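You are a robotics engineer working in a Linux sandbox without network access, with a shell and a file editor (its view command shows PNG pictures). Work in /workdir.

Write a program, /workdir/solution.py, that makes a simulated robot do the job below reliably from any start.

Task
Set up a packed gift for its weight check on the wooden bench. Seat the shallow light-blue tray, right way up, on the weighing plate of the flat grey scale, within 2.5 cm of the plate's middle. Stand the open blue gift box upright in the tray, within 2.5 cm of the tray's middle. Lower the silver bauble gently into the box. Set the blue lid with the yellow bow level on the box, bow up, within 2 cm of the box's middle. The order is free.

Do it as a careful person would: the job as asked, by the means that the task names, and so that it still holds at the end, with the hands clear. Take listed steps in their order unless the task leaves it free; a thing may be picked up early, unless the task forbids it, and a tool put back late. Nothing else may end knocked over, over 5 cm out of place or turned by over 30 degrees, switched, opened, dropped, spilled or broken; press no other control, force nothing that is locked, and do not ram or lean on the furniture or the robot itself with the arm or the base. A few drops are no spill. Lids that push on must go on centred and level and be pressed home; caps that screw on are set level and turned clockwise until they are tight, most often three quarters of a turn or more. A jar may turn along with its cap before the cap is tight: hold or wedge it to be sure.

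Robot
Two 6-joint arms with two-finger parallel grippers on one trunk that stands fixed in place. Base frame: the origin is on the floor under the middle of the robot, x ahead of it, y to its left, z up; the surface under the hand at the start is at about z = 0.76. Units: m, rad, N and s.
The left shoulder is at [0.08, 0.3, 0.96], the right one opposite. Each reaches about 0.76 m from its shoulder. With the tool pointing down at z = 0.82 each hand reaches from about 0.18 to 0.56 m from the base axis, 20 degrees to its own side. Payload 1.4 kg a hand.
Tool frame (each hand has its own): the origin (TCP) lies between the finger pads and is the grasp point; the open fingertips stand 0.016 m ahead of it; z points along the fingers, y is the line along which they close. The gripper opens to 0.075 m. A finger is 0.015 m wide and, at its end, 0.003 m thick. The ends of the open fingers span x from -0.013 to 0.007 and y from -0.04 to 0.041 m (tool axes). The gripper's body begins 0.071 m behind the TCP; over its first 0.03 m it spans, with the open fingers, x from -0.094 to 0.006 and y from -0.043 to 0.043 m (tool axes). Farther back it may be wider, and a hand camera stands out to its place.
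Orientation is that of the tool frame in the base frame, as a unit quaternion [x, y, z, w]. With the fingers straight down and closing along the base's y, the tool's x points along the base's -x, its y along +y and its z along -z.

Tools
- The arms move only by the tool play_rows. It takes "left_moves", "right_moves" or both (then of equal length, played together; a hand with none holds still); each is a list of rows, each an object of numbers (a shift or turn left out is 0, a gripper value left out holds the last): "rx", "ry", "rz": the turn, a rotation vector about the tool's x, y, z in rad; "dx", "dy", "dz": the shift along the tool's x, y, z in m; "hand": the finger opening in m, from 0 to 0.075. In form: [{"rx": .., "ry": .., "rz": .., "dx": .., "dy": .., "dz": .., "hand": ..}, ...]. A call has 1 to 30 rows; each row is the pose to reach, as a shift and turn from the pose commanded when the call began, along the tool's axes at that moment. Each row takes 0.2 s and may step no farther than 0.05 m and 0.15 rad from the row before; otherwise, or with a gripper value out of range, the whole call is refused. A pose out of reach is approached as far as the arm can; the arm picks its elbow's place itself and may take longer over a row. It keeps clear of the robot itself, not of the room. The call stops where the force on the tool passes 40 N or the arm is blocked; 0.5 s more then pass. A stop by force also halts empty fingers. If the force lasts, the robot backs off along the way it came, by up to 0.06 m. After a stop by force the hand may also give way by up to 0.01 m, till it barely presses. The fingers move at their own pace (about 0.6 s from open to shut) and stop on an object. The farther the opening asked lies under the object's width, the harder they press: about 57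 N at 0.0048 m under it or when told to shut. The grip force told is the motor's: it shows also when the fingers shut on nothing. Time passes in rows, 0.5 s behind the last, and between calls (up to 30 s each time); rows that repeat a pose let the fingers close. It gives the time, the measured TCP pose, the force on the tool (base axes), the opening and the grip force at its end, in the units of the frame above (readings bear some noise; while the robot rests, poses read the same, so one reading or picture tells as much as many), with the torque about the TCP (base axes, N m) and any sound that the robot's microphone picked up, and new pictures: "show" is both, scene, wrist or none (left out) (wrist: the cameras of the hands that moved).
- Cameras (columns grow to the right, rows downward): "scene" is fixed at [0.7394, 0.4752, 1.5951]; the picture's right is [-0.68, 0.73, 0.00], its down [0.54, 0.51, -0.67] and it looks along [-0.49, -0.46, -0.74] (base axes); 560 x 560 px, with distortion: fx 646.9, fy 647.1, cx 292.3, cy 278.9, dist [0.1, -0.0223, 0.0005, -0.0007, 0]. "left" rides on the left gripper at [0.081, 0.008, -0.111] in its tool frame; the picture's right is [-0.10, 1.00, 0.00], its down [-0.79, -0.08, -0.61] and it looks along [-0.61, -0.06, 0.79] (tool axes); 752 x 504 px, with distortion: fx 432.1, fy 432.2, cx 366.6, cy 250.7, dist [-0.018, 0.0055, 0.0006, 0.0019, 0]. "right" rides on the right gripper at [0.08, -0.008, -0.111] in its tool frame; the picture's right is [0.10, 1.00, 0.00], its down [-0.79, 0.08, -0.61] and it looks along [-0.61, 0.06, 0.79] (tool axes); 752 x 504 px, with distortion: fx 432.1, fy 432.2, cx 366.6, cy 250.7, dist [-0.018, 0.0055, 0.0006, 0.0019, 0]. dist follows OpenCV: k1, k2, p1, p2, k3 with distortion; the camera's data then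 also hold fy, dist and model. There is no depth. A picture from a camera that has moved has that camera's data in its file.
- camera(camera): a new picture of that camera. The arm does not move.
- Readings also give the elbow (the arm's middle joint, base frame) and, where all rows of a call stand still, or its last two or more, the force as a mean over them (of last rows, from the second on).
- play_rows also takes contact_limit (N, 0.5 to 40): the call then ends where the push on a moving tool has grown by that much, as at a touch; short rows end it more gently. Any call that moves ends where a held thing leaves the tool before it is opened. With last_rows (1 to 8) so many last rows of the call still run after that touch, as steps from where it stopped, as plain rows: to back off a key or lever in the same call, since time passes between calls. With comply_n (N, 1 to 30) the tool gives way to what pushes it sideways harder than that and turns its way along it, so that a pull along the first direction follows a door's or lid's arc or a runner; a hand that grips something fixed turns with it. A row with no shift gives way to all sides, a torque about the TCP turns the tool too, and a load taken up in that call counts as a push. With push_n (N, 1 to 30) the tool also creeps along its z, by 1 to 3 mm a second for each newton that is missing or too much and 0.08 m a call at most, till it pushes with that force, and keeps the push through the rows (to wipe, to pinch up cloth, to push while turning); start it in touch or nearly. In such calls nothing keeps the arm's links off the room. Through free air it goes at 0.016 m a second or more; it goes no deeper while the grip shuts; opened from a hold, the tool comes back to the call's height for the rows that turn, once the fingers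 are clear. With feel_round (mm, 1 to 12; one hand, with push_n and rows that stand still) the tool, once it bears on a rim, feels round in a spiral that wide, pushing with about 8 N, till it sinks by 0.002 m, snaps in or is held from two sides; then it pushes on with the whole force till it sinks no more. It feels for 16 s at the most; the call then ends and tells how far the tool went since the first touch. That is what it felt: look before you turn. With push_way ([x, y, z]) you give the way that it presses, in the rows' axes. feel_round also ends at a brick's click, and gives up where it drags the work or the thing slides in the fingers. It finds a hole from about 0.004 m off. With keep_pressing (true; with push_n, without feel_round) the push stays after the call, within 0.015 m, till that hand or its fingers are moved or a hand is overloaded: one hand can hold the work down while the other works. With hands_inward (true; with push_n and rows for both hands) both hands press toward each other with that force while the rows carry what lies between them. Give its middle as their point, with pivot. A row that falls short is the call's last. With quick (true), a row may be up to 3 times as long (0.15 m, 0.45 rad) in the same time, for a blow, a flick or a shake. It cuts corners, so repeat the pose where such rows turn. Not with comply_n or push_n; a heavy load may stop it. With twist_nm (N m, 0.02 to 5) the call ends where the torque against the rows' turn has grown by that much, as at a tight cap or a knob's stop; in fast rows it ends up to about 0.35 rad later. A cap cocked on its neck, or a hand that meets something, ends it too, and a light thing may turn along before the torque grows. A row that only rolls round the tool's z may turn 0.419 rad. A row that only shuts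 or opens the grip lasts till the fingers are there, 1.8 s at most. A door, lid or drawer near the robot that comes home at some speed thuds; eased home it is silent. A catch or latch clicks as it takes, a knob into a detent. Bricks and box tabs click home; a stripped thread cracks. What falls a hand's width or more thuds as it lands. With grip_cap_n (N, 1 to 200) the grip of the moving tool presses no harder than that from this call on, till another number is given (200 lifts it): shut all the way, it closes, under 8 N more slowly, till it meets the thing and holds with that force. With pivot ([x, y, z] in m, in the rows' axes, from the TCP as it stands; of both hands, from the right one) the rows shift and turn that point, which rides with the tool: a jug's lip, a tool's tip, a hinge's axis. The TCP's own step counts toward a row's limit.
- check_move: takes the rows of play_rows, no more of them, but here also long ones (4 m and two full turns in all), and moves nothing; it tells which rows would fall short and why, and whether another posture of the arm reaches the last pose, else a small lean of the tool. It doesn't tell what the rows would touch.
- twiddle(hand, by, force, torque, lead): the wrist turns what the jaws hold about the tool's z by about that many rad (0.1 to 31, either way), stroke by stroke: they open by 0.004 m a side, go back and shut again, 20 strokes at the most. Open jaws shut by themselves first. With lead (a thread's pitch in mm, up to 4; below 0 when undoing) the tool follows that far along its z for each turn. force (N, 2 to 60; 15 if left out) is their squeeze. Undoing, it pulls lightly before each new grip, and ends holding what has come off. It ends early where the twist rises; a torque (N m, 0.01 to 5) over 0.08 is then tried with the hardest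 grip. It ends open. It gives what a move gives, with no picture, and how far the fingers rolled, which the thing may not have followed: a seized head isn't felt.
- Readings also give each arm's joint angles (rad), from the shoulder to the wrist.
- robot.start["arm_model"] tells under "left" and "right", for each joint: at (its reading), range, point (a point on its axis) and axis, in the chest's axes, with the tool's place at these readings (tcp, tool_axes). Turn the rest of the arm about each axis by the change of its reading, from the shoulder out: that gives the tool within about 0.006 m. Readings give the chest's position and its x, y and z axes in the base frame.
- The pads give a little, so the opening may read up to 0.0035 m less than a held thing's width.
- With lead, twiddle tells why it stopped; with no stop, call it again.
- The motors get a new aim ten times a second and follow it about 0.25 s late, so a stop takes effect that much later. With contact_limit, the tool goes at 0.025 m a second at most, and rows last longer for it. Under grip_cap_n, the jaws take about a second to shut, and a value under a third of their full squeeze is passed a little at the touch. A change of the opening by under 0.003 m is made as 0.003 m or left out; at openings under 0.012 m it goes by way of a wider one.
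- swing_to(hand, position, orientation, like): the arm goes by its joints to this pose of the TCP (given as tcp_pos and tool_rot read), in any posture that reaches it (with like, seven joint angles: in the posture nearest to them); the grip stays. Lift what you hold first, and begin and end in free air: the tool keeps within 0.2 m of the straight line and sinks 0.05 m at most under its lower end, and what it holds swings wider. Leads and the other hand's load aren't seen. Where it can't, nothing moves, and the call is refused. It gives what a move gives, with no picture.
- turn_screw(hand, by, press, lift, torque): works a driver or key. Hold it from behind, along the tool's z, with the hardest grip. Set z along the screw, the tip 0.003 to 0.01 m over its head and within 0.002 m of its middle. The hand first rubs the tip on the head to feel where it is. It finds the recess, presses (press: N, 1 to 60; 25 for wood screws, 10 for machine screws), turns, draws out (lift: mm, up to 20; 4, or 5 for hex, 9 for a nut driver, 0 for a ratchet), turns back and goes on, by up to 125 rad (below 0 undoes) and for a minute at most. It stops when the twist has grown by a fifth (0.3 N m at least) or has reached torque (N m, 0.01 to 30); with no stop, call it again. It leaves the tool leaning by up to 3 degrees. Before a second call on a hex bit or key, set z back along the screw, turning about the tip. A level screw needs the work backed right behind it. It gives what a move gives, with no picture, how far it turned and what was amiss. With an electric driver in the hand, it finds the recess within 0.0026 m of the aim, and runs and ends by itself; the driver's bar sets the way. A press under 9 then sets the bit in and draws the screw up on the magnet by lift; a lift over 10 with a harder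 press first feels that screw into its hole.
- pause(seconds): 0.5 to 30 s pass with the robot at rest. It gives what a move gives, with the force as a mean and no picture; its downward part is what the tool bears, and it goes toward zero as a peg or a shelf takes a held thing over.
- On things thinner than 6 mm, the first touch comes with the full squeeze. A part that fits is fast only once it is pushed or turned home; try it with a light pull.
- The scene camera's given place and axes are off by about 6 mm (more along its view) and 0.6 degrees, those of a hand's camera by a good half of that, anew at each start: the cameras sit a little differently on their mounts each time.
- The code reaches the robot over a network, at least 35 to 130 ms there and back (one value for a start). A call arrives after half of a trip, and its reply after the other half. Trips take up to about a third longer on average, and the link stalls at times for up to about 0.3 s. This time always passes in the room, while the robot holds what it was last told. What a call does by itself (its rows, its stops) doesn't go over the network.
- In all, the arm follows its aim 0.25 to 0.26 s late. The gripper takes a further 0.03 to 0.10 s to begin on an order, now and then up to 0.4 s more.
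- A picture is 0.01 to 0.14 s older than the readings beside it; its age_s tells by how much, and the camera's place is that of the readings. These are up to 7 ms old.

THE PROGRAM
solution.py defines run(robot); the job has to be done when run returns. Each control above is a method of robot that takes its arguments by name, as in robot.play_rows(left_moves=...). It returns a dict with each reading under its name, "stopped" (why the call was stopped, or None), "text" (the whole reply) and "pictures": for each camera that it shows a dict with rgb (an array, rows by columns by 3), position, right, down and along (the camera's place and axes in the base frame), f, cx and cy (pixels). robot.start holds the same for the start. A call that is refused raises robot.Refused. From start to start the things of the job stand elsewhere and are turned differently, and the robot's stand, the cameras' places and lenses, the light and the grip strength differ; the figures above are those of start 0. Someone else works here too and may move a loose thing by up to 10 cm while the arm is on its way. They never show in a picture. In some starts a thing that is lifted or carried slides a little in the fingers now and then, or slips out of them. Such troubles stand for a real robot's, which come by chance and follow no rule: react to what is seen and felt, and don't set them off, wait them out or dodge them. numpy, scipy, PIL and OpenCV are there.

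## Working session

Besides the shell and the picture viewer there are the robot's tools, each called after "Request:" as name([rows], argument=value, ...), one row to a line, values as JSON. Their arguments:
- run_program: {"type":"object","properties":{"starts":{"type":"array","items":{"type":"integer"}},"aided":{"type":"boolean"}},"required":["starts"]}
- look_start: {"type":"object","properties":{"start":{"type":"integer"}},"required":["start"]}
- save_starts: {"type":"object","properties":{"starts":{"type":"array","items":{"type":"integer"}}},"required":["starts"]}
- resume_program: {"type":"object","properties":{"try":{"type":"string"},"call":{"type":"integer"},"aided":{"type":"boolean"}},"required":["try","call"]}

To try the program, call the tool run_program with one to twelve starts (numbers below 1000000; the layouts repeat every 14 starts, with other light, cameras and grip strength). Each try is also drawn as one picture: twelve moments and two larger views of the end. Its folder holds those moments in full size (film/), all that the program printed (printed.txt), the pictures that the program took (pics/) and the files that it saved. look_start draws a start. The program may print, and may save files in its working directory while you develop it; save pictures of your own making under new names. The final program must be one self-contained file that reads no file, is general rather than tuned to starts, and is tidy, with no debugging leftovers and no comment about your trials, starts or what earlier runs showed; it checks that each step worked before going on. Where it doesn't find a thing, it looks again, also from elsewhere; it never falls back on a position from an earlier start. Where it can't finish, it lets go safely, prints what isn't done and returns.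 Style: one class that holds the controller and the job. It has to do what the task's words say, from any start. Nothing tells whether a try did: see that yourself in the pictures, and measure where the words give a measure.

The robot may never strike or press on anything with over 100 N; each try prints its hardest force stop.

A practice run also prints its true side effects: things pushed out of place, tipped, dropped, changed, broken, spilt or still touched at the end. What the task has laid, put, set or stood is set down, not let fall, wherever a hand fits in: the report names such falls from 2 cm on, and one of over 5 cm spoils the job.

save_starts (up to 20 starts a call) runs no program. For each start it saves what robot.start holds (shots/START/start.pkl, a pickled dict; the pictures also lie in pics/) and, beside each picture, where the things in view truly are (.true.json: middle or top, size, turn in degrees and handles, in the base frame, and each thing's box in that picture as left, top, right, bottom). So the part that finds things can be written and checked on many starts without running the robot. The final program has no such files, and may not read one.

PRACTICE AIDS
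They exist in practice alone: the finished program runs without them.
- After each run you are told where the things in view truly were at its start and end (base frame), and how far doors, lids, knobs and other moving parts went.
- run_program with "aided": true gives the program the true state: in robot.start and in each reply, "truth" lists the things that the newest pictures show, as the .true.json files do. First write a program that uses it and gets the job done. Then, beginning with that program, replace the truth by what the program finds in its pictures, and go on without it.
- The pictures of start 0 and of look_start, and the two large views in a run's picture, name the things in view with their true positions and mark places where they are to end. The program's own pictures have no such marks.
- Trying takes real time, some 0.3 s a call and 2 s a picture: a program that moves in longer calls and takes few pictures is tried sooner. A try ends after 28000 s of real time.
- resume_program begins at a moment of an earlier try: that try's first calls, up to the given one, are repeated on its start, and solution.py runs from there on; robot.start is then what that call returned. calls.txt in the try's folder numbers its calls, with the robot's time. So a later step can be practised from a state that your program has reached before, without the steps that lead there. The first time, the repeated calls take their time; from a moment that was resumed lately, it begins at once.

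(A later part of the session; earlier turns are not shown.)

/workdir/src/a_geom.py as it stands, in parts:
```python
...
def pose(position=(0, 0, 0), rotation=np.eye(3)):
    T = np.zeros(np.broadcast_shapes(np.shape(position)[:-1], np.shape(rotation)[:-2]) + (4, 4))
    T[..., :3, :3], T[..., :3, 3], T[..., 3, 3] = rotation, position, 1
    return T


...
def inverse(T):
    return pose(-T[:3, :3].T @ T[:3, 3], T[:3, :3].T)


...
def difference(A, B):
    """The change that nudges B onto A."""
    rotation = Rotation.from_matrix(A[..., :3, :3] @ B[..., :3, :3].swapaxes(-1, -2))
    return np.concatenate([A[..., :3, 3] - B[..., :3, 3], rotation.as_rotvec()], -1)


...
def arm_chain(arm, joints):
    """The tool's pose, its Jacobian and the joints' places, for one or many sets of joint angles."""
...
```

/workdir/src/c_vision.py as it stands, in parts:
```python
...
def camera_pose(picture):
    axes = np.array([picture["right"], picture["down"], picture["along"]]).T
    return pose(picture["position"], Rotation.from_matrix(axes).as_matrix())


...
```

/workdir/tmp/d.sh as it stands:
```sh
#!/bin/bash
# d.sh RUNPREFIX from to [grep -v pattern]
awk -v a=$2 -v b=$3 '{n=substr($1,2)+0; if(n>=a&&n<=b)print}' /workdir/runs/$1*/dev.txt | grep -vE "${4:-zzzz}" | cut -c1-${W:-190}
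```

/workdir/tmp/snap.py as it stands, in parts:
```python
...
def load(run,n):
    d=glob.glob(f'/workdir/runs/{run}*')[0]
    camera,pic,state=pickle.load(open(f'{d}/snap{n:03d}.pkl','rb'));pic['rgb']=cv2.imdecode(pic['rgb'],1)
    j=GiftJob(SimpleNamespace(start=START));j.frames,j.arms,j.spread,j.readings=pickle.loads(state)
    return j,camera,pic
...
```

```bash
cd /workdir; ls runs | tail -8; W=150 tmp/d.sh 013_start3 0 20 "truth" | head -40; echo ------; W=150 tmp/d.sh 013_start4 0 75 "truth (scale|box|lid|bauble)|look" | head -70
```

```text
011_start2
012_start2
013_start10
013_start3
013_start4
013_start5
013_start6
013_start9
#0 look scene pic 2 
#0 look right pic 2 
#0 look left pic 2 
#0 seek scale True [598.  -28.6 760. ] ['scene', 'right']
#0 seek box True [ 457.9 -271.5  760. ] ['scene', 'right']
#0 seek tray True [335.8 234.2 760. ] ['scene', 'left']
#0 seek lid True [384.6 -18.2 759.7] ['scene', 'right']
#0 seek bauble True [636.6 166.2 790. ] ['scene']
#0 SURVEY
#1 glide left 141 to [270. 291. 933.] err [0.  0.5 0.1 0.1 0.  0.2] F [3.8, -0.1, 1.0] gap 0.075 
#2 glide left 54 to [270. 270. 980.] err [-1.3  0.9 -0.8  0.3  0.2 -0.4] F [-0.6, 0.9, -3.1] gap 0.075 
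#3 glide right 8 to [ 403. -306.  891.] err [-0.6  0.1 -1.6  0.   0.3  0. ] F [0.8, 0.1, -1.4] gap 0.075 
#4 glide right 141 to [ 270. -306.  935.] err [-0.   0.   0.6 -0.2  0.1  0.1] F [2.9, -0.4, 0.4] gap 0.075 
#5 glide right 60 to [ 270. -270.  980.] err [-0.6 -0.   1.1  0.3 -0.3 -0.1] F [-1.8, -0.8, -2.7] gap 0.075 
#6 look scene pic 3  lid:67/0/1.00/0.96/s1 tray:50/0/1.00/0.54/s0 box:131/0/0.96/0.95/s2 scale:96/0/1.00/0.94/s1 bauble:34/0/0.87/0.97/s1
#7 look left pic 4  lid:86/0/1.00/0.93/s1 tray:133/0/1.00/0.59/s1 box:30/0/1.00/0.97/s2 (scale:19/0/1.00/0.96) bauble:40/1/0.87/0.83/s1
#8 look right pic 5  lid:86/0/0.96/0.93/s0 tray:40/0/1.00/0.90/s0 box:100/0/0.93/0.97/s4 scale:27/0/1.00/0.93/s1
#8 placed set()
#8 PLAN tray right tilt 29 hd -1>-0 at [-10. -83.] c0.52
#9 glide right 348 to [273.  70. 910.] err [-1.2  0.2 -1.1 -0.2  0.5  0.5] F [-1.8, -3.8, -0.4] gap 0.0239 
#10 glide right 116 to [306. 155. 842.] err [-20.5 -52.9  42.5  -0.5   6.6   5.6] F [-2.8, -9.8, -1.4] gap 0.0239 
#10 glide right 72 to [306. 155. 842.] err [-20.5 -52.9  42.5  -0.5   6.6   5.6] F [-2.8, -9.8, -1.4] gap 0.0239 
#10 SAY Trouble: row 1 steps farther than a row can; nothing moved.
#10 SURVEY
#11 glide left 4 to [270. 270. 980.] err [ 1.3  3.   1.7  0.1 -0.5 -0.5] F [-1.3, 1.7, -1.0] gap 0.075 
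#11 glide right 53 to [270. 102. 932.] err [ 15.3   0.  -47.8   1.2  -6.8  -6. ] F [-1.9, -6.0, -0.7] gap 0.0239 
#11 SAY Trouble: row 1 steps farther than a row can; nothing moved.
#11 SURVEY
#11 glide right 53 to [270. 102. 932.] err [ 15.3   0.  -47.8   1.2  -6.8  -6. ] F [-1.9, -6.0, -0.7] gap 0.0239 
#11 SAY Trouble: row 1 steps farther than a row can; nothing moved.
#11 SURVEY
#11 glide right 53 to [270. 102. 932.] err [ 15.3   0.  -47.8   1.2  -6.8  -6. ] F [-1.9, -6.0, -0.7] gap 0.0239 
#11 SAY Trouble: row 1 steps farther than a row can; nothing moved.
#11 SURVEY
#11 glide right 53 to [270. 102. 932.] err [ 15.3   0.  -47.8   1.2  -6.8  -6. ] F [-1.9, -6.0, -0.7] gap 0.0239 
#11 SAY Trouble: row 1 steps farther than a row can; nothing moved.
#11 SURVEY
#11 glide right 53 to [270. 102. 932.] err [ 15.3   0.  -47.8   1.2  -6.8  -6. ] F [-1.9, -6.0, -0.7] gap 0.0239 
#11 SAY Trouble: row 1 steps farther than a row can; nothing moved.
#11 SURVEY
------
#0 seek scale True [639.  -30.5 760. ] ['scene', 'right']
#0 seek box True [ 555.6 -229.5  759.9] ['scene', 'right']
#0 seek tray True [504.7 288.2 760. ] ['scene', 'left']
#0 seek lid True [422.  81. 760.] ['scene', 'left']
#0 seek bauble True [712.9 156.8 790. ] ['scene']
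#0 SURVEY
#1 glide left 134 to [270. 296. 935.] err [-0.5 -0.7 -0.1 -0.1  0.4  0. ] F [4.4, 0.6, 0.7] gap 0.075 
#2 glide left 54 to [270. 270. 980.] err [-0.5  0.6  0.6 -0.2 -0.3 -0. ] F [-1.4, -0.3, -1.3] gap 0.075 
#3 glide right 137 to [ 270. -308.  932.] err [0.1 0.4 0.3 0.1 0.2 0. ] F [3.0, 0.3, 1.3] gap 0.075 
#4 glide right 63 to [ 270. -270.  980.] err [-0.5  0.8  0.2  0.2 -0.  -0.1] F [-2.5, -1.7, -4.0] gap 0.075 
#8 glide left 96 to [274. 188. 944.] err [ 0.1 -0.2  0.6 -0.3 -0.1 -0.1] F [1.3, 0.7, 0.4] gap 0.075 
#9 glide left 321 to [592. 188. 906.] err [-1.6  0.4 -6.5  0.3  0.9  0.1] F [-5.9, 0.4, -1.7] gap 0.075 
#10 glide left 7 to [592. 188. 906.] err [ 2.1 -0.1 -2.3 -0.1 -0.1  0.1] F [-0.2, -0.8, -2.0] gap 0.075 
#12 glide left 327 to [270. 180. 944.] err [ 1.  -0.1  1.3 -0.5 -0.9 -0.3] F [2.5, -0.1, 1.2] gap 0.075 
#13 glide left 100 to [270. 270. 980.] err [-0.6  0.5 -2.1  0.1  0.8  0.3] F [-1.3, -1.3, -1.0] gap 0.075 
#13    truth tray [0.504, 0.295, 0.766] [0.76, 0.772] -90.0 0 est [510.7 290.  760. ] yaw 89.6 lean 0.0
#13 placed set()
#13 PLAN tray left tilt 41 hd -0>-0 at [-11.  84.] c1.28
#14 glide left 130 to [269. 374. 907.] err [ 0.3 -0.3 -0.1  0.1 -0.   0.1] F [2.1, 1.2, 1.4] gap 0.0245 
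#15 glide left 218 to [474. 374. 835.] err [ 0.1 -0.6 -0.   0.3  0.2 -0.3] F [-3.2, 0.1, 0.8] gap 0.0245 
#16    truth tray [0.504, 0.295, 0.766] [0.76, 0.772] -90.0 0 est [513.8 290.4 760. ] yaw 89.5 lean 0.1
#17 glide left 44 to [503. 374. 805.] err [1.  1.  0.4 0.1 0.  0.3] F [-1.5, 0.7, 0.8] gap 0.0245 
#17 settle 1 calls miss 1.5
#19    truth tray [0.504, 0.295, 0.766] [0.76, 0.772] -90.0 0 est [514.  290.4 759.9] yaw 89.5 lean 0.1
#20 glide left 26 to [503. 374. 780.] err [-0.6 -1.1 -0.2  0.   0.1  0.1] F [-0.1, 0.6, 2.4] gap 0.0245 
#20 settle 1 calls miss 1.3
#22    truth tray [0.504, 0.295, 0.766] [0.76, 0.772] -90.0 0 est [513.8 290.3 759.9] yaw 89.5 lean 0.1
#23 fingers left 0.0 {'grip_cap_n': 25} -> 0.001 53.6 
#24 glide left 20 to [502. 373. 799.] err [-1.5  0.7 -3.1 -0.1  0.4 -0. ] F [0.6, -0.6, -3.0] gap 0.001 
#26    truth tray [0.502, 0.292, 0.782] [0.776, 0.789] -90.0 1 est [510.8 288.4 775.6] yaw 89.1 lean 0.3
#26    in hand [ 0.5  1.  -0.6 -0.  -0.1  0.2]
#26 SAY Trouble: the left hand has no clear way.
#26 SURVEY
#27 glide left 11 to [503. 373. 805.] err [-1.7 -0.8 -0.2  0.  -0.1 -0. ] F [-0.2, 0.1, -3.5] gap 0.001 
#28 glide left 27 to [501. 372. 778.] err [-0.2  1.1  0.9  0.  -0.2  0.2] F [0.4, -1.0, 3.4] gap 0.001 
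#29 fingers left 0.014 {} -> 0.014 0.0 
#30 glide left 24 to [501. 372. 802.] err [ 2.8  0.5  1.7 -0.  -0.4 -0.1] F [0.4, -0.6, -2.3] gap 0.014 
#31 glide left 252 to [270. 373. 892.] err [ 1.5  0.9  1.7 -0.2 -0.9  0.2] F [3.4, -0.2, 0.5] gap 0.075 
#32 glide left 139 to [270. 270. 980.] err [-0.1 -0.4 -1.7  0.3  0.7 -0.2] F [-2.5, 1.1, -1.4] gap 0.075 
#35    truth tray [0.504, 0.293, 0.766] [0.76, 0.772] -90.0 0 est [511.5 286.7 755.1] yaw 89.3 lean 0.6
#35 placed set()
#35 PLAN tray left tilt 40 hd -1>-1 at [-11.  84.] c1.64
#36 glide left 129 to [270. 371. 904.] err [ 1.   0.5  1.6  0.1 -0.2 -0. ] F [0.7, -0.8, 1.7] gap 0.024 
#37 glide left 220 to [475. 371. 830.] err [ 0.8 -0.3  2.5  0.3 -0.4  0.2] F [-2.9, 0.2, 0.3] gap 0.024 
#38    truth tray [0.504, 0.293, 0.766] [0.76, 0.772] -90.0 0 est [511.8 287.2 756.4] yaw 89.8 lean 0.6
#39 glide left 40 to [500. 371. 801.] err [-0.7 -0.   0.6 -0.1  0.6 -0.3] F [-3.6, 0.6, 2.0] gap 0.024 
#39 settle 1 calls miss 1.0
#41    truth tray [0.504, 0.293, 0.766] [0.76, 0.772] -90.0 0 est [514.4 289.3 757.1] yaw 89.7 lean 0.6
#42 glide left 24 to [503. 373. 777.] err [-0.9 -0.4 -0.3 -0.1  0.1  0. ] F [0.0, 1.2, 1.4] gap 0.024 
#42 settle 1 calls miss 1.0
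#44    truth tray [0.504, 0.293, 0.766] [0.76, 0.772] -90.0 0 est [515.3 289.8 757.4] yaw 89.6 lean 0.6
#45 fingers left 0.0 {'grip_cap_n': 25} -> 0.0008 54.0 
#46 glide left 20 to [503. 373. 796.] err [-2.3 -0.6 -2.4  0.   0.6  0.1] F [-0.6, 0.4, -2.9] gap 0.0008 
#48    truth tray [0.502, 0.291, 0.782] [0.775, 0.79] -90.0 1 est [513.  288.9 774.2] yaw 89.6 lean 0.3
#48    in hand [ 0.4  1.  -0.7 -0.1  0.3  0.2]
#48 SAY Trouble: the left hand has no clear way.
#48 SURVEY
#49 glide right 7 to [ 270. -270.  980.] err [ 1.  -1.1  0.1 -0.2 -0.4 -0.1] F [2.7, 2.0, 2.1] gap 0.075 
#50 glide left 8 to [503. 373. 802.] err [-1.3  0.8 -1.5  0.3  0.5 -0.2] F [-0.1, -0.9, -3.0] gap 0.0008 
#51 glide left 21 to [502. 374. 779.] err [-1.1 -0.3  0.1 -0.   0.3  0. ] F [-1.3, 0.0, 1.6] gap 0.0008 
#52 fingers left 0.014 {} -> 0.0138 0.1 
#53 glide left 24 to [501. 374. 803.] err [ 2.6  0.1  2.2  0.  -0.5  0. ] F [0.9, -0.4, -1.8] gap 0.0138 
#54 glide left 251 to [270. 374. 892.] err [ 2.1 -0.9  1.3 -0.2 -0.6  0. ] F [2.8, 1.5, 0.2] gap 0.0749 
#55 glide left 138 to [270. 270. 980.] err [-0.2  0.1 -1.1  0.1  0.   0.1] F [-3.0, 2.0, -1.8] gap 0.0749 
#58    truth tray [0.501, 0.291, 0.766] [0.76, 0.772] -90.0 0 est [511.6 289.5 758.3] yaw 89.3 lean 0.2
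#58 placed set()
#58 PLAN tray left tilt 45 hd -1>-0 at [ 4. 83.] c2.04
#59 glide left 130 to [268. 373. 904.] err [ 1.5 -0.4  3.   0.2 -0.3  0. ] F [0.5, -1.5, 3.2] gap 0.0239 
#60 glide left 233 to [488. 373. 831.] err [-2.   0.5 -2.2  0.1  0.6  0. ] F [-3.9, -0.2, 1.2] gap 0.0239 
#61    truth tray [0.501, 0.291, 0.766] [0.76, 0.772] -90.0 0 est [512.1 289.3 758.8] yaw 89.3 lean 0.1
```

```bash
cd /workdir; W=170 tmp/d.sh 013_start10 0 224 "glide|truth|look|settle|in hand" | head -70
```

```text
#0 seek scale True [640.6 -15.9 760. ] ['scene', 'right']
#0 seek box True [ 544.9 -278.6  760. ] ['scene', 'right']
#0 seek tray True [436.8 248.5 760. ] ['scene', 'left']
#0 seek lid True [404.9 -40.1 759.9] ['scene', 'right']
#0 seek bauble True [709.8 176.4 790. ] ['scene']
#0 SURVEY
#13 placed set()
#13 PLAN tray left tilt 41 hd 0>0 at [-12.  83.] c0.83
#16 seek_near tray False
#16 SAY Trouble: the tray is not where it was.
#16 SURVEY
#21 seek tray True [393.7 158.4 759.4] ['scene', 'left', 'right']
#21 placed set()
#21 PLAN tray left tilt 41 hd 1>-0 at [-11.  83.] c0.89
#30 fingers left 0.0 {'grip_cap_n': 25} -> 0.001 37.2 
#39    rel tray [-2.5 -6.2 25.1] yaw 0.2 lean 0.7 doubt 1.4
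#42    rel tray [-0.4 -7.  22.3] yaw -0.1 lean 0.8 doubt 1.3
#45    rel tray [-0.7 -7.5 12.3] yaw -0.1 lean 0.4 doubt 1.3
#49 fingers left 0.014 {} -> 0.0139 0.0 
#52 SURVEY
#60 placed set()
#60 PLAN tray right tilt 47 hd 0>0 at [-11. -84.] c3.75
#64 seek_near tray False
#64 SAY Trouble: the tray is not where it was.
#64 SURVEY
#69 placed set()
#69 PLAN tray right tilt 47 hd 0>0 at [-12. -84.] c3.42
#73    rel tray [1.1 1.  3.6] yaw 0.1 lean 2.2 doubt 0.8
#87 fingers right 0.0 {'grip_cap_n': 25} -> 0.001 45.7 
#94    rel tray [-1.6 -8.6 21.7] yaw 0.4 lean 0.3 doubt 1.3
#97    rel tray [ 0.3 -8.1 21.8] yaw -0.3 lean 0.3 doubt 1.1
#100    rel tray [ 0.1 -8.6  9.2] yaw -0.0 lean 0.1 doubt 1.2
#104 fingers right 0.014 {} -> 0.0139 0.1 
#107 SURVEY
#114 placed set()
#114 PLAN tray right tilt 47 hd -0>0 at [-11. -84.] c3.49
#129 fingers right 0.0 {'grip_cap_n': 25} -> 0.001 24.4 
#134 STOPPED right stopped in row 4 (right hand): the held thing left the tool; the commanded pose is now the measured one | time_s: 274.4 left_tcp_pos: [0.2794, 0.2665, 
#134 SAY Trouble: the right arm was stopped (stopped in row 4 (right hand): the held thing left the tool; the commanded pose is now the measured one).
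#134 SURVEY
#135 fingers right 0.014 {} -> 0.0139 0.0 
#142 placed set()
#142 PLAN tray right tilt 50 hd 1>0 at [-11. -84.] c0.85
#157 fingers right 0.0 {'grip_cap_n': 25} -> 0.001 30.2 
#164    rel tray [-2.1 -8.4 21.3] yaw -0.1 lean 0.8 doubt 1.6
#167    rel tray [-1.9 -9.3 22.2] yaw 0.3 lean 0.3 doubt 1.6
#170    rel tray [ 0.7 -7.2  8.9] yaw -0.1 lean 0.3 doubt 1.6
#174 fingers right 0.014 {} -> 0.0139 0.0 
#177 SURVEY
#183 placed set()
#183 PLAN tray right tilt 47 hd 1>0 at [-11. -84.] c3.95
#198 fingers right 0.0 {'grip_cap_n': 25} -> 0.001 41.6 
#204    rel tray [ 2.  -8.9 17. ] yaw -0.1 lean 0.9 doubt 1.0
#208    rel tray [-2.6 -8.3 23.9] yaw -0.1 lean 0.0 doubt 1.1
#211    rel tray [-0.5 -8.   9.1] yaw -0.1 lean 0.8 doubt 1.0
#215 fingers right 0.014 {} -> 0.0139 0.1 
#218 SURVEY
#224 placed {'tray'} tray [ 0.1 -1.   0.9] 0.3
#224 SAY Not in place: box, bauble, lid.
```

```bash
cd /workdir; W=180 tmp/d.sh 013_start10 46 64 "truth (box|lid|bauble)"; W=180 tmp/d.sh 013_start10 129 142 "truth (box|lid|bauble)"; python3 - <<'EOF'
import pickle
L=pickle.load(open('/workdir/runs/013_start3/log.pkl','rb'))
for i in (8,9):
    n,k,o=L[i];print(n,len(k['right_moves']),{a:round(b,3) for a,b in k['right_moves'][-1].items()});print(o['text'][:200]);print([ (a,o[a]) for a in o if a.startswith('right_') and ('joint' in a or 'tcp' in a or 'elbow' in a)],o['stopped'])
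print([l for l in L[9][2]['text'].split('\n') if not l.startswith(('left_','right_'))])
EOF
```

```text
#46 glide left 14 to [629.  63. 793.] err [ 3.1 -1.6  3.7 -0.3 -0.9  0. ] F [-5.6, 3.4, 1.2] gap 0.001 
#47 glide left 7 to [629.  63. 791.] err [ 5.8 -0.3  5.9 -0.7 -1.3  0.3] F [3.1, -0.7, 3.4] gap 0.001 
#48 glide left 10 to [629.  63. 789.] err [ 6.1 -3.   7.7 -0.7 -1.6 -0.1] F [5.0, -3.3, 4.4] gap 0.001 
#49 fingers left 0.014 {} -> 0.0139 0.0 
#50 glide left 24 to [634.  60. 819.] err [ 1.1  0.9 -5.1  0.1  0.1  0.1] F [-1.2, 0.8, -3.5] gap 0.0139 
#51 look scene pic 24  lid:28/0/0.93/0.83/s0 tray:53/0/0.95/0.75/s1 box:88/0/0.96/0.92/s0 scale:33/0/0.89/0.80/s1 bauble:31/0/0.78/0.97/s1
#52 look left pic 25  tray:110/2/0.94/0.51/s7 scale:44/0/1.00/0.40/s5 bauble:101/1/0.89/0.73/s4
#52 SURVEY
#53 glide right 8 to [ 270. -270.  980.] err [ 1.   0.9 -0.7 -0.1 -0.3 -0.1] F [-2.2, -1.0, -1.3] gap 0.0749 
#54 glide left 8 to [636.  61. 821.] err [ 1.7 -0.9 -1.  -0.2 -0.3  0. ] F [0.4, 0.0, -2.9] gap 0.0139 
#56 glide left 377 to [270.  60. 900.] err [ 1.7 -1.4  1.2 -0.2 -0.1  0.1] F [2.9, -2.5, 0.3] gap 0.0749 
#57 glide left 228 to [270. 270. 980.] err [-0.6 -0.1 -1.2  0.1 -0.2  0.2] F [-2.2, -1.2, -2.7] gap 0.0749 
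#58 look scene pic 26  lid:59/0/1.00/0.98/s0 tray:69/0/1.00/0.88/s3 box:88/0/0.96/0.92/s0 scale:61/0/0.90/0.83/s1 bauble:37/0/0.93/0.97/s1
#59 look left pic 27  lid:77/0/0.97/0.94/s2 box:51/0/0.98/0.97/s1 (scale:16/0/0.94/0.88) (bauble:18/1/0.86/0.41)
#60 look right pic 28  lid:83/0/0.96/0.97/s13 (tray:24/0/0.96/0.83) box:80/0/0.96/0.95/s4 scale:34/0/0.97/0.73/s4
#60    truth tray [0.659, -0.023, 0.784] [0.778, 0.79] -90.0 0 est [647.9 -21.2 778.2] yaw 90.4 lean 2.0
#60 placed set()
#60 PLAN tray right tilt 47 hd 0>0 at [-11. -84.] c3.75
#61 glide right 181 to [ 271. -105.  914.] err [-2.2 -1.1 -3.3 -0.6  1.1  0.5] F [-0.3, -1.3, 0.2] gap 0.0244 
#62 glide right 345 to [ 607. -105.  850.] err [ 3.5 -2.7  7.3 -0.1 -0.9 -0.6] F [-1.4, -0.4, 1.3] gap 0.0244 
#63 glide right 9 to [ 607. -105.  850.] err [-1.5  2.9  0.1  0.3 -0.2  0.5] F [-3.4, -1.7, 1.1] gap 0.0244 
#64 look right pic 29 
#64 seek_near tray False
#64    truth tray [0.659, -0.023, 0.784] [0.778, 0.79] -90.0 0 est [647.9 -21.2 778.2] yaw 90.4 lean 2.0
#64 SAY Trouble: the tray is not where it was.
#64 SURVEY
#129 fingers right 0.0 {'grip_cap_n': 25} -> 0.001 24.4 
#130 glide right 20 to [ 642. -102.  818.] err [-3.8 -1.6 -9.9 -0.5  1.5  0. ] F [-0.3, -0.3, -3.6] gap 0.001 
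#131 look scene pic 58  lid:52/0/1.00/0.98/s0 tray:62/0/0.98/0.59/s1 box:73/0/0.95/0.91/s1 scale:63/0/0.98/0.84/s1 bauble:37/0/0.93/0.97/s1
#132 look right pic 59  tray:105/0/1.00/0.49/s5 (scale:9/0/1.00/0.80)
#132    truth tray [0.656, -0.025, 0.792] [0.784, 0.801] -91.0 2 est [651.  -21.1 787.9] yaw 89.4 lean 1.3
#132    in hand [-0.5 -0.3 -0.4 -0.2 -0.1  0.1]
#133 glide right 11 to [ 638. -105.  819.] err [-1.2 -0.7  0.3 -0.2  0.4 -0. ] F [0.1, -0.3, -2.6] gap 0.001 
#134 STOPPED right stopped in row 4 (right hand): the held thing left the tool; the commanded pose is now the measured one | time_s: 274.4 left_tcp_pos: [0.2794, 0.2665, 0.9815] le
#134 glide right 6 to [ 635. -102.  816.] err [ 2.3 -3.4  7.3 -0.8 -0.8 -1. ] F [-2.6, -0.9, -0.2] gap 0.0 stopped in row 4 (right hand): the held thing left the tool; the commande
#134 SAY Trouble: the right arm was stopped (stopped in row 4 (right hand): the held thing left the tool; the commanded pose is now the measured one).
#134 SURVEY
#135 fingers right 0.014 {} -> 0.0139 0.0 
#136 glide right 23 to [ 637. -105.  847.] err [ 2.6  1.3  6.9  0.3 -0.8  0.1] F [4.2, 1.3, -2.2] gap 0.0139 
#138 glide right 377 to [ 270. -104.  917.] err [ 2.1  2.4  1.2  0.4 -0.7 -0. ] F [3.5, 1.2, -0.1] gap 0.0749 
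#139 glide right 183 to [ 270. -270.  980.] err [-0.7  0.3 -1.4 -0.1  0.3 -0.1] F [-2.2, 0.8, -1.2] gap 0.0749 
#140 look scene pic 60  lid:59/0/1.00/0.98/s0 tray:70/0/0.97/0.93/s15 box:88/0/0.96/0.92/s0 scale:67/0/1.00/0.78/s0 bauble:39/0/0.97/0.97/s1
#141 look left pic 61  lid:69/0/0.95/0.92/s11 (tray:14/0/0.78/0.94) box:53/0/0.98/0.95/s3 (scale:18/0/1.00/0.69) (bauble:15/1/0.83/-0.30)
#142 look right pic 62  lid:79/0/0.94/0.93/s0 box:81/0/1.00/0.98/s1 (scale:23/0/0.66/0.15)
#142    truth tray [0.654, -0.026, 0.784] [0.778, 0.79] -91.0 0 est [659.6 -14.4 796.8] yaw 91.1 lean 5.5
#142 placed set()
#142 PLAN tray right tilt 50 hd 1>0 at [-11. -84.] c0.85
play_rows 29 {'dx': -0.085, 'dy': 0.324, 'dz': 0.098, 'rx': 0.067, 'ry': -0.152, 'rz': 0.139, 'hand': 0.024}
time_s: 32.2
left_tcp_pos: [0.265, 0.277, 0.9794]
left_tool_rot: [0.144, 0.988, 0.002, 0.06]
left_force: [0.7, 0.9, -1.5]
left_wrist_torque: [-0.04, -0.03, 0.01]
left_finger_gap: 0.075
left_grip_force
[('right_tcp_pos', [0.2702, 0.0742, 0.9092]), ('right_joint angles', [1.096, 0.543, 0.0, 1.4, 0.998, 1.873, 0.916]), ('right_elbow', [0.131, -0.1612, 1.186])] None
play_rows 13 {'dx': -0.017, 'dy': 0.08, 'dz': 0.079, 'rx': 0.056, 'ry': -0.182, 'rz': 0.149, 'hand': 0.024}
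time_s: 34.0
left_tcp_pos: [0.265, 0.2771, 0.9795]
left_tool_rot: [0.144, 0.988, 0.002, 0.06]
left_force: [-0.2, 0.8, -1.7]
left_wrist_torque: [0.01, 0.0, -0.01]
left_finger_gap: 0.075
left_grip_force
[('right_tcp_pos', [0.2835, 0.1059, 0.8844]), ('right_joint angles', [1.124, 0.668, 0.0, 1.307, 0.944, 1.944, 0.995]), ('right_elbow', [0.139, -0.134, 1.1671])] None
['time_s: 34.0', 'right hand out of reach, approached as far as the arm can: row 6 (row 6: the arm would meet the other arm; short by 0.01 m and 0.017 rad)', "right joints allow a turn about the tool's z of: [1.047, 0.0]", 'chest position: [-0.0, 0.0, 0.9598]', 'chest axes: [[1.0, 0.0, 0.0], [0.0, 1.0, 0.0], [0.0, 0.0, 1.0]]']
```

```bash
cd /workdir; python3 - <<'EOF'
import pickle,glob,numpy as np
L=pickle.load(open(glob.glob('/workdir/runs/011*/log.pkl')[0],'rb'))
last=None
for i,(n,k,o) in enumerate(L[:60]):
    if 'right_tcp_pos' in o and i%4==0 or i in(5,6,18,56,57):
        print(i+1,n,list(k)[:1],o.get('right_tcp_pos'),o.get('right_joint angles'),o.get('chest position'))
print([a for a in L[56][2]])
EOF
grep -h " look " runs/013*/dev.txt | grep -E "/s([3-9][0-9]|[0-9]{3,})" | cut -c1-150 | head -40; python3 tmp/snap.py 013_start10 64 142 tray scale
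```

```text
1 play_rows ['left_moves'] [0.3966, -0.2994, 0.8843] [0.005, 0.468, 0.0, 1.628, 1.047, 1.576, -0.005] [0.0, -0.0001, 0.96]
6 camera ['camera'] None None None
7 play_rows ['left_moves'] [0.2692, -0.2724, 0.9795] [0.175, -0.202, 0.0, 1.995, 1.206, 1.581, -0.178] [0.0, -0.0001, 0.96]
13 play_rows ['left_moves'] [0.2696, -0.2727, 0.9802] [0.175, -0.202, 0.0, 1.993, 1.206, 1.581, -0.178] [0.0, -0.0001, 0.96]
19 camera ['camera'] None None None
21 play_rows ['left_moves'] [0.2722, -0.2725, 0.9768] [0.157, -0.15, 0.0, 1.963, 1.229, 1.555, -0.201] [0.0, -0.0001, 0.96]
37 play_rows ['left_moves'] [0.2729, -0.2724, 0.9776] [0.157, -0.148, 0.0, 1.958, 1.23, 1.555, -0.201] [0.0, -0.0001, 0.96]
41 play_rows ['left_moves'] [0.273, -0.2724, 0.9777] [0.157, -0.148, 0.0, 1.958, 1.23, 1.555, -0.201] [0.0, -0.0001, 0.96]
45 play_rows ['left_moves'] [0.2731, -0.2724, 0.9778] [0.157, -0.148, 0.0, 1.958, 1.23, 1.555, -0.201] [0.0, -0.0001, 0.96]
49 play_rows ['left_moves'] [0.2732, -0.2723, 0.9778] [0.157, -0.148, 0.0, 1.957, 1.23, 1.555, -0.201] [-0.0001, -0.0001, 0.96]
57 camera ['camera'] None None None
58 camera ['camera'] None None None
['stopped', 'text', 'taken', 'truth']
#21 look right pic 10  lid:81/0/0.95/0.97/s45 box:78/0/0.95/0.95/s46 scale:44/0/0.98/0.89/s76
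#33 look left pic 17  tray:102/0/1.00/0.62/s39 scale:88/0/0.99/0.85/s2
#146 look right pic 63  tray:116/0/1.00/0.44/s69
#35 look right pic 16  lid:75/1/0.99/0.88/s103 tray:49/0/1.00/0.68/s58 box:59/0/1.00/0.98/s78 (scale:33/0/0.92/0.87)
#45 look right pic 23  lid:68/0/1.00/0.98/s102 box:111/0/0.96/0.92/s86
#84 look left pic 38  lid:54/0/1.00/0.93/s9 tray:63/0/0.86/0.93/s3 box:104/0/1.00/0.99/s2 scale:100/0/0.99/0.95/s31 bauble:49/1/0.84/0.69/s15
#132 look right pic 61  lid:72/0/1.00/0.90/s52 (scale:13/0/1.00/0.59)
#140 look left pic 58  lid:22/3/0.67/0.93/s18 tray:74/0/1.00/0.93/s7 box:112/0/1.00/0.96/s6 scale:86/0/0.74/0.46/s36 (bauble:7/5/0.26/0.21)
#170 look left pic 70  lid:100/0/0.97/0.91/s47 (scale:21/0/0.84/0.15)
#51 look right pic 22  lid:88/0/0.96/0.92/s218 tray:46/0/1.00/0.64/s87 box:98/0/0.94/0.93/s137
64 right 
142 right  (scale:23/0/0.66/0.10/0.15)
```

View /workdir/tmp/a.png

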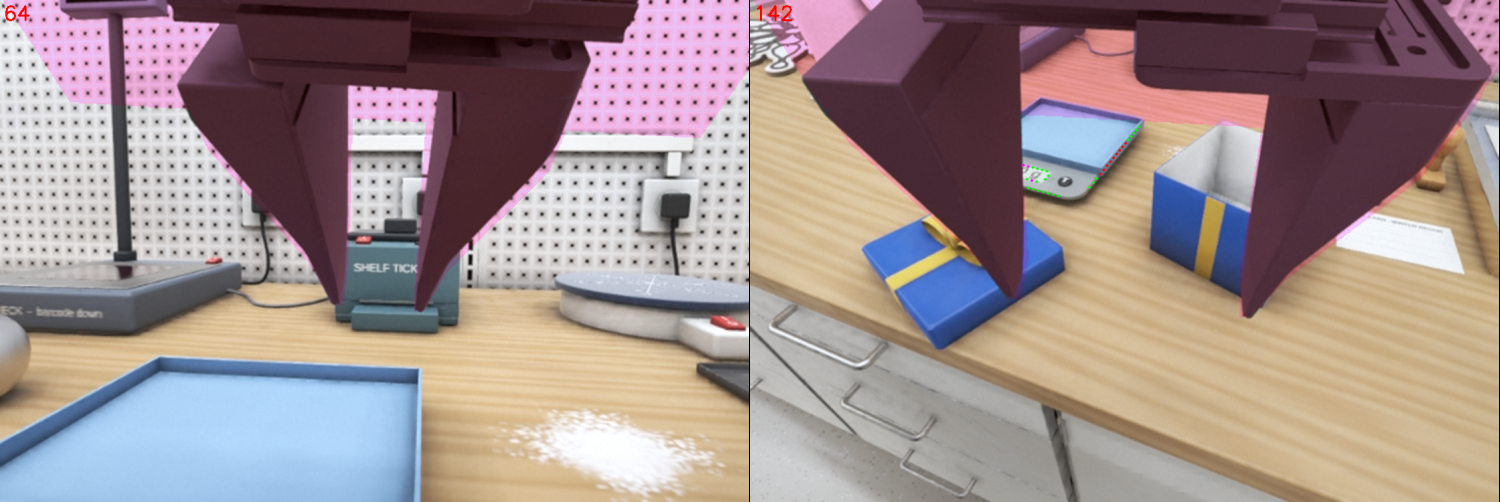

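```bash
cd /workdir; cat > tmp/creep.py <<'EOF'
__name__='x';exec(open('/workdir/tmp/snap.py').read())
run=sys.argv[1];m0={};out=[]
for f in sorted(glob.glob(f'/workdir/runs/{run}*/snap???.pkl')):
    camera,pic,state=pickle.load(open(f,'rb'))
    if camera=='scene':continue
    fr,arms,sp,rd=pickle.loads(state)
    T=pose(rd[camera+'_tcp_pos'],Rotation.from_quat(rd[camera+'_tool_rot']).as_matrix())
    M=inverse(T)@camera_pose(pic);m0.setdefault(camera,M)
    d=difference(M,m0[camera])*1000;e=difference(arm_chain(arms[camera],arms[camera].joints)[0],T)*1000
    out.append(np.r_[d,e])
out=np.array(out);print(np.sqrt((out**2).mean(0)),np.abs(out).max(0));print(pic['position'],pic['right'])
EOF
python3 tmp/creep.py 013_start6; python3 tmp/creep.py 013_start10; W=170 tmp/d.sh 013_start9 0 224 "glide|truth|settle|in hand" | grep -B8 -A3 "SAY Trouble"; W=170 tmp/d.sh 013_start6 0 250 "truth (box|scale)|settle|in hand" | grep -B12 -A3 "SAY Trouble"
```

```text
[0.44 0.21 0.25 1.18 1.1  1.43 0.46 0.31 0.48 0.88 2.03 1.02] [1.   0.53 0.66 3.4  2.2  2.97 1.91 1.25 2.12 2.49 8.21 4.47]
[ 0.18 -0.31  1.07] [-0.39  0.92 -0.  ]
[0.29 0.23 0.47 1.15 0.84 1.46 0.38 0.13 0.4  0.62 1.49 0.75] [0.79 0.48 0.81 3.48 2.27 2.75 1.36 0.9  2.26 2.21 7.09 2.25]
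[ 0.19 -0.31  1.08] [-0.4   0.92 -0.02]
#33    rel tray [-0.9 -6.4 19.6] yaw -0.1 lean 0.1 doubt 1.4
#34 look scene pic 16  lid:39/0/0.90/0.85/s1 tray:21/0/0.60/0.55/s9 (scale:17/0/0.49/0.79) (bauble:12/1/0.31/0.97)
#35 look left pic 17  tray:114/0/1.00/0.56/s5 scale:36/3/0.92/0.40/s0 bauble:101/3/0.85/0.75/s4
#35    rel tray [-1.  -7.3 19. ] yaw -0.1 lean 0.2 doubt 1.3
#37 look scene pic 18  lid:38/0/0.90/0.77/s1 tray:25/0/0.69/0.56/s9 (scale:17/0/0.49/0.75) (bauble:12/1/0.31/0.97)
#38 look left pic 19  tray:111/0/0.97/0.54/s5 bauble:107/2/0.89/0.76/s3
#38 seek_near scale False
#38    rel tray [-0.7 -8.3  9. ] yaw -0.1 lean 0.4 doubt 1.3
#38 SAY Trouble: the scale is not where it was.
#38 SURVEY
#45 fingers left 0.014 {} -> 0.0139 0.0 
#49 look scene pic 20  lid:39/0/0.84/0.70/s1 tray:71/0/1.00/0.54/s3 box:44/0/0.96/0.98/s1 (scale:33/0/0.47/0.82) (bauble:15/0/0.38/0.97)
#79    truth tray [0.604, 0.031, 0.784] [0.778, 0.79] -90.0 0 est [597.3  31.4 776.2] yaw 89.2 lean 1.1
#79    rel box [-1.1 -1.9 31.9] yaw 0.8 lean 7.1 doubt 1.5
#83 look scene pic 35  (lid:6/0/0.75/0.93) (tray:9/0/1.00/0.95) box:25/0/0.75/0.96/s1 scale:42/0/0.95/0.67/s1 (bauble:15/0/0.62/0.96)
#84 look left pic 36  lid:31/0/1.00/0.93/s6 tray:25/0/1.00/0.94/s2 box:110/2/0.99/0.98/s1 scale:98/0/0.80/0.67/s8 (bauble:16/5/0.41/0.26)
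#84    truth tray [0.604, 0.031, 0.784] [0.778, 0.79] -90.0 0 est [597.1  31.3 776. ] yaw 89.2 lean 1.2
#84    rel box [-1.2 -5.3 35.9] yaw -0.1 lean 7.1 doubt 1.2
#85 glide right 24 to [583. -32. 874.] err [-1.  -0.2  0.2 -0.1  0.1  0. ] F [1.3, 1.2, 0.4] gap 0.0026 
#86 look scene pic 37  (lid:6/0/0.75/0.89) (tray:11/0/0.65/0.91) box:28/0/0.84/0.96/s2 scale:42/0/0.95/0.63/s1 (bauble:15/0/0.52/0.97)
#87 look left pic 38  lid:31/0/1.00/0.93/s6 (tray:15/0/1.00/0.93) box:108/0/1.00/0.96/s1 scale:96/0/0.79/0.64/s8 (bauble:17/5/0.50/0.21)
#87 seek_near tray False
#87    truth tray [0.604, 0.031, 0.784] [0.778, 0.79] -90.0 0 est [597.3  31.4 776. ] yaw 89.2 lean 1.2
#87    rel box [-1.2 -5.3 12. ] yaw -0.1 lean 6.7 doubt 1.2
#87 SAY Trouble: the tray is not where it was.
#87 SURVEY
#88 glide left 183 to [270. 114. 935.] err [ 1.1 -1.3  0.9 -0.4 -0.7  0.2] F [1.4, -0.4, -1.6] gap 0.075 
#89 glide left 167 to [270. 270. 980.] err [-1.2  0.2 -1.3  0.   0.2 -0.3] F [-3.1, -1.0, -2.4] gap 0.075 
--
#153 look right pic 64  tray:51/0/1.00/0.88/s3 (box:31/0/0.47/0.95) scale:41/0/0.93/0.70/s2 (bauble:26/7/0.34/0.86)
#153 seek_near bauble True
#153    truth bauble [0.527, 0.162, 0.797] [0.76, 0.835] -180.0 0 est [ 635.8 -163.1  763.4] yaw -0.0 lean 0.0
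#154 glide right 10 to [ 625. -167.  838.] err [ 0.7 -1.8  0.9  0.2 -0.4 -0.1] F [-6.1, -0.3, 0.4] gap 0.0363 
#155 look scene pic 65  lid:42/0/1.00/0.98/s0 (tray:16/0/0.76/0.91) box:28/0/0.80/0.99/s2 scale:42/0/0.95/0.66/s2 bauble:26/0/0.81/0.95/s1
#156 look right pic 66  tray:47/0/1.00/0.88/s4 box:32/0/0.52/0.95/s1 scale:40/0/0.98/0.70/s2 (bauble:32/1/0.46/0.96)
#156    truth bauble [0.527, 0.162, 0.797] [0.76, 0.835] -180.0 0 est [ 636.1 -162.6  763.3] yaw -0.0 lean 0.0
#157 glide right 29 to [ 625. -167.  810.] err [-0.9  0.1 -3.   0.  -0.1 -0.3] F [-3.7, 0.1, 1.8] gap 0.0363 
#162 look scene pic 67  lid:42/0/1.00/0.98/s0 (tray:17/0/0.77/0.91) box:28/0/0.80/0.99/s2 scale:42/0/0.95/0.63/s1 bauble:23/0/0.77/0.96/s4
#163 look right pic 68  tray:45/0/1.00/0.81/s3 box:29/0/0.85/0.94/s0 scale:32/0/0.97/0.65/s1 (bauble:26/22/0.22/0.45)
#163    truth bauble [0.527, 0.162, 0.797] [0.76, 0.835] -180.0 0 est [ 635.9 -162.7  763.4] yaw -0.0 lean 0.0
#164 fingers right 0.0 {'grip_cap_n': 15} -> 0.0 41.5 
#164 SAY Trouble: the right hand did not get hold of the bauble.
#164 SURVEY
#165 fingers right 0.026 {} -> 0.026 0.1 
#166 glide right 31 to [ 625. -166.  840.] err [ 0.3 -0.2 -2.4  0.  -0.1  0. ] F [0.0, -0.9, -2.7] gap 0.026 
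```

```bash
cd /workdir; W=170 tmp/d.sh 013_start6 0 20 "glide|truth (box|scale|lid|tray)"; W=170 tmp/d.sh 013_start6 136 153 "glide|truth (box|scale|lid|tray)"; W=170 tmp/d.sh 013_start6 166 190 "glide|truth (box|scale|lid|tray)"
```

```text
#0 look scene pic 2 
#0 look right pic 2 
#0 look left pic 2 
#0 seek scale True [601.   25.9 760. ] ['scene']
#0 seek box True [ 446.9 -262.4  760. ] ['scene', 'right']
#0 seek tray False  []
#0 seek lid True [371.3 -66.8 760.2] ['scene', 'right']
#0 seek bauble True [ 655.5 -135.9  790. ] ['scene']
#0 SURVEY
#6 look scene pic 3  lid:42/0/1.00/0.98/s1 box:61/0/0.98/0.96/s1 scale:57/0/1.00/0.90/s0 bauble:30/0/0.83/0.97/s2
#7 look left pic 4  lid:74/0/1.00/0.91/s1 box:49/0/1.00/0.97/s2 scale:23/0/1.00/0.97/s2
#8 look right pic 5  lid:103/0/0.96/0.98/s3 box:112/0/1.00/0.98/s4 scale:20/0/1.00/0.97/s1 (bauble:6/7/0.17/-0.93)
#8 seek tray True [348.  265.4 760.1] ['scene', 'left', 'right']
#12 look left pic 6  lid:30/0/1.00/0.80/s2 box:23/0/0.84/0.42/s4 scale:203/0/1.00/0.98/s1 (bauble:5/5/0.23/-0.65)
#18 look right pic 7  scale:126/0/1.00/0.98/s4 (bauble:18/17/0.21/-0.57)
#18 seek bauble True [ 638.  -161.4  763.3] ['right']
#20    truth bauble [0.527, 0.162, 0.797] [0.76, 0.835] -180.0 0 est [ 638.  -161.4  763.3] yaw -0.0 lean 0.0
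#20 placed set()
#20 PLAN tray left tilt 25 hd -0>-0 at [-9. 84.] c0.56
#137 fingers right 0.022 {} -> 0.0216 0.0 
#139 look scene pic 57  (lid:10/0/1.00/0.82) (tray:14/0/0.74/0.91) box:29/0/0.94/0.99/s1 scale:43/0/0.98/0.57/s1 bauble:25/0/0.71/0.96/s3
#140 look left pic 58  lid:22/3/0.67/0.93/s18 tray:74/0/1.00/0.93/s7 box:112/0/1.00/0.96/s6 scale:86/0/0.74/0.46/s36 (bauble:7/5/0.26/0.21)
#140 SURVEY
#145 look scene pic 59  lid:42/0/1.00/0.98/s0 tray:21/0/0.81/0.91/s5 box:33/0/0.94/0.99/s3 scale:43/0/0.98/0.57/s7 bauble:28/0/0.78/0.96/s4
#146 look left pic 60  lid:100/0/0.97/0.91/s1 tray:24/0/0.92/0.91/s3 (box:8/0/1.00/0.96) scale:24/0/0.96/0.52/s2
#147 look right pic 61  lid:116/0/0.96/0.98/s1 (tray:19/0/0.95/0.91) (scale:21/0/1.00/0.10) (bauble:18/3/0.40/0.55)
#147    truth bauble [0.527, 0.162, 0.797] [0.76, 0.835] -180.0 0 est [ 636.4 -160.4  764.6] yaw -0.0 lean 0.0
#147 placed {'box', 'tray'} box [ 3.  -0.1 -0.5] 0.1 tray [ 1.  -4.8  0.1] 0.5
#147 PLAN bauble right tilt 41 hd 20>20 at [-10.  -4.] c1.19
#150 look right pic 62  tray:57/0/0.98/0.90/s6 box:71/0/1.00/0.96/s2 scale:40/0/0.85/0.70/s0 (bauble:24/5/0.37/0.96)
#150 seek_near bauble True
#150    truth bauble [0.527, 0.162, 0.797] [0.76, 0.835] -180.0 0 est [ 624.9 -163.   763.6] yaw -0.0 lean 0.0
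#151 settle 1 calls miss 0.7
#152 look scene pic 63  lid:42/0/1.00/0.98/s0 (tray:16/0/0.76/0.91) box:28/0/0.80/0.99/s3 scale:42/0/0.95/0.68/s3 (bauble:25/0/0.76/0.73)
#153 look right pic 64  tray:51/0/1.00/0.88/s3 (box:31/0/0.47/0.95) scale:41/0/0.93/0.70/s2 (bauble:26/7/0.34/0.86)
#153 seek_near bauble True
#153    truth bauble [0.527, 0.162, 0.797] [0.76, 0.835] -180.0 0 est [ 635.8 -163.1  763.4] yaw -0.0 lean 0.0
#169 look scene pic 69  lid:42/0/1.00/0.98/s0 (tray:17/0/0.77/0.91) box:32/0/0.91/0.99/s2 scale:43/0/0.98/0.59/s1 (bauble:29/0/0.81/0.97)
#170 look left pic 70  lid:100/0/0.97/0.91/s47 (scale:21/0/0.84/0.15)
#171 look right pic 71  lid:115/0/0.96/0.98/s2 (tray:17/0/1.00/0.91) (scale:17/0/0.81/-0.07) (bauble:26/4/0.58/0.97)
#171 seek bauble True [518.6 163.3 789.5] ['scene', 'left']
#171    truth bauble [0.527, 0.162, 0.797] [0.76, 0.835] -180.0 0 est [518.6 163.3 789.5] yaw -1.0 lean 0.0
#171 placed {'box', 'tray'} box [ 1.9 -1.  -1. ] 0.0 tray [ 0.7 -5.   0.3] 0.4
#171 PLAN bauble left tilt 37 hd -1>-1 at [-11.   0.] c0.74
#174 look left pic 72  tray:32/0/0.91/0.91/s3 box:119/0/1.00/0.98/s2 (scale:70/0/1.00/0.17) bauble:60/1/0.86/0.69/s5
#174    truth bauble [0.527, 0.162, 0.797] [0.76, 0.835] -180.0 0 est [519.2 163.2 789.7] yaw -1.0 lean 0.0
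#175 settle 1 calls miss 0.8
#176 look scene pic 73  (lid:15/0/0.94/0.86) (tray:10/0/0.67/0.91) box:29/0/1.00/0.99/s2 scale:23/0/1.00/0.83/s2 bauble:25/0/0.81/0.77/s1
#177 look left pic 74  tray:32/0/0.94/0.91/s5 box:119/0/1.00/0.98/s1 scale:63/0/0.83/0.28/s6 bauble:68/3/0.81/0.65/s3
#177    truth bauble [0.527, 0.162, 0.797] [0.76, 0.835] -180.0 0 est [519.6 163.  789.6] yaw -1.0 lean 0.0
#178 settle 1 calls miss 1.2
#179 look scene pic 75  (lid:17/0/0.92/0.90) (tray:7/0/0.58/0.88) box:29/0/0.97/0.99/s2 scale:23/0/1.00/0.93/s1 (bauble:18/0/0.69/0.65)
#180 look left pic 76  tray:36/0/1.00/0.88/s1 box:112/0/0.99/0.96/s1 (scale:67/0/0.75/0.06) bauble:112/1/0.93/0.71/s2
#180    truth bauble [0.527, 0.162, 0.797] [0.76, 0.835] -180.0 0 est [519.6 163.1 789.6] yaw -1.0 lean 0.0
#181 fingers left 0.0 {'grip_cap_n': 15} -> 0.0134 13.6 
#183 look scene pic 77  (lid:16/0/0.94/0.84) (tray:8/0/0.62/0.91) box:29/0/1.00/0.99/s1 scale:23/0/1.00/0.91/s1 (bauble:16/1/0.55/0.76)
#184 look left pic 78  tray:44/0/1.00/0.91/s0 box:127/0/1.00/0.97/s1 (scale:51/0/0.75/0.18) bauble:100/2/0.88/0.80/s1
#184    truth bauble [0.525, 0.163, 0.813] [0.775, 0.851] -180.0 1 est [518.8 164.  805.5] yaw -1.0 lean 0.7
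#184    in hand [-2.6  0.3 -2.3  0.  -0.   0.1]
#189 look scene pic 79  lid:30/0/1.00/0.98/s2 (tray:14/0/0.74/0.91) box:23/0/0.92/0.98/s1 scale:43/0/1.00/0.54/s1 bauble:23/0/0.79/0.96/s2
#190 look left pic 80  bauble:101/0/0.89/0.92/s1
#190    truth bauble [0.601, 0.034, 0.927] [0.884, 0.971] -180.0 10 est [594.4  34.7 919.4] yaw -0.8 lean 9.6
#190    in hand [-2.5  0.3 -2.4  0.  -0.   0.1]
#190    rel bauble [  0.1   1.8 105. ] yaw -0.4 lean 9.6 doubt 1.6
#190 settle 0 calls miss 2.0
```

```bash
cd /workdir; W=170 tmp/d.sh 013_start9 0 20 "glide|truth"; python3 tmp/snap.py 013_start9 49 scale; cp tmp/a.png tmp/a1.png; python3 tmp/snap.py 013_start6 155 156 bauble;  python3 -c "
import cv2,numpy as np
a=cv2.imread('tmp/a1.png');b=cv2.imread('tmp/a.png');a=cv2.resize(a,(750,503));b=cv2.resize(b,(1500,503));cv2.imwrite('tmp/a.png',np.vstack([np.hstack([a,cv2.resize(cv2.imread('shots/9/pics/000_scene.png'),(750,503))]),b]))"
```

```text
#0 look scene pic 2 
#0 look right pic 2 
#0 look left pic 2 
#0 seek scale False  []
#0 seek box True [ 466.3 -259.2  760. ] ['scene', 'right']
#0 seek tray True [467.2 351.  760. ] ['scene', 'left']
#0 seek lid True [389.   -8.5 760.1] ['scene', 'right']
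#0 seek bauble False  []
#0 SURVEY
#6 look scene pic 3  lid:39/0/0.84/0.70/s0 tray:71/0/1.00/0.55/s8 box:44/0/0.96/0.98/s1
#7 look left pic 4  lid:86/0/1.00/0.86/s3 tray:114/0/1.00/0.70/s2 box:66/0/0.96/0.98/s4
#8 look right pic 5  lid:86/0/0.97/0.92/s3 tray:45/0/1.00/0.62/s1 box:98/0/0.98/0.93/s1
#8 seek scale False  []
#8 seek bauble True [694.4 201.4 790. ] ['left']
#11 look left pic 6  bauble:53/2/0.84/0.85/s2
#11 seek scale True [635.2  29.2 760. ] ['left']
#13 placed set()
#13 PLAN tray left tilt 37 hd 0>1 at [-12.  83.] c0.70
#16 look left pic 7  tray:126/0/1.00/0.55/s1 scale:36/0/1.00/0.85/s3 bauble:49/0/0.89/0.72/s1
#17 settle 1 calls miss 0.5
#18 look scene pic 8  lid:37/0/0.83/0.70/s0 tray:54/0/0.86/0.60/s6 box:44/0/0.96/0.98/s1 (scale:33/0/0.47/0.82) (bauble:16/0/0.42/0.97)
#19 look left pic 9  tray:122/0/1.00/0.54/s1 scale:27/0/1.00/0.68/s2 bauble:57/0/0.98/0.65/s1
49 scene  (scale:33/0/0.47/0.61/0.82)
155 scene  bauble:26/0/0.81/0.53/0.95
156 right  (bauble:32/1/0.46/0.52/0.96)
```

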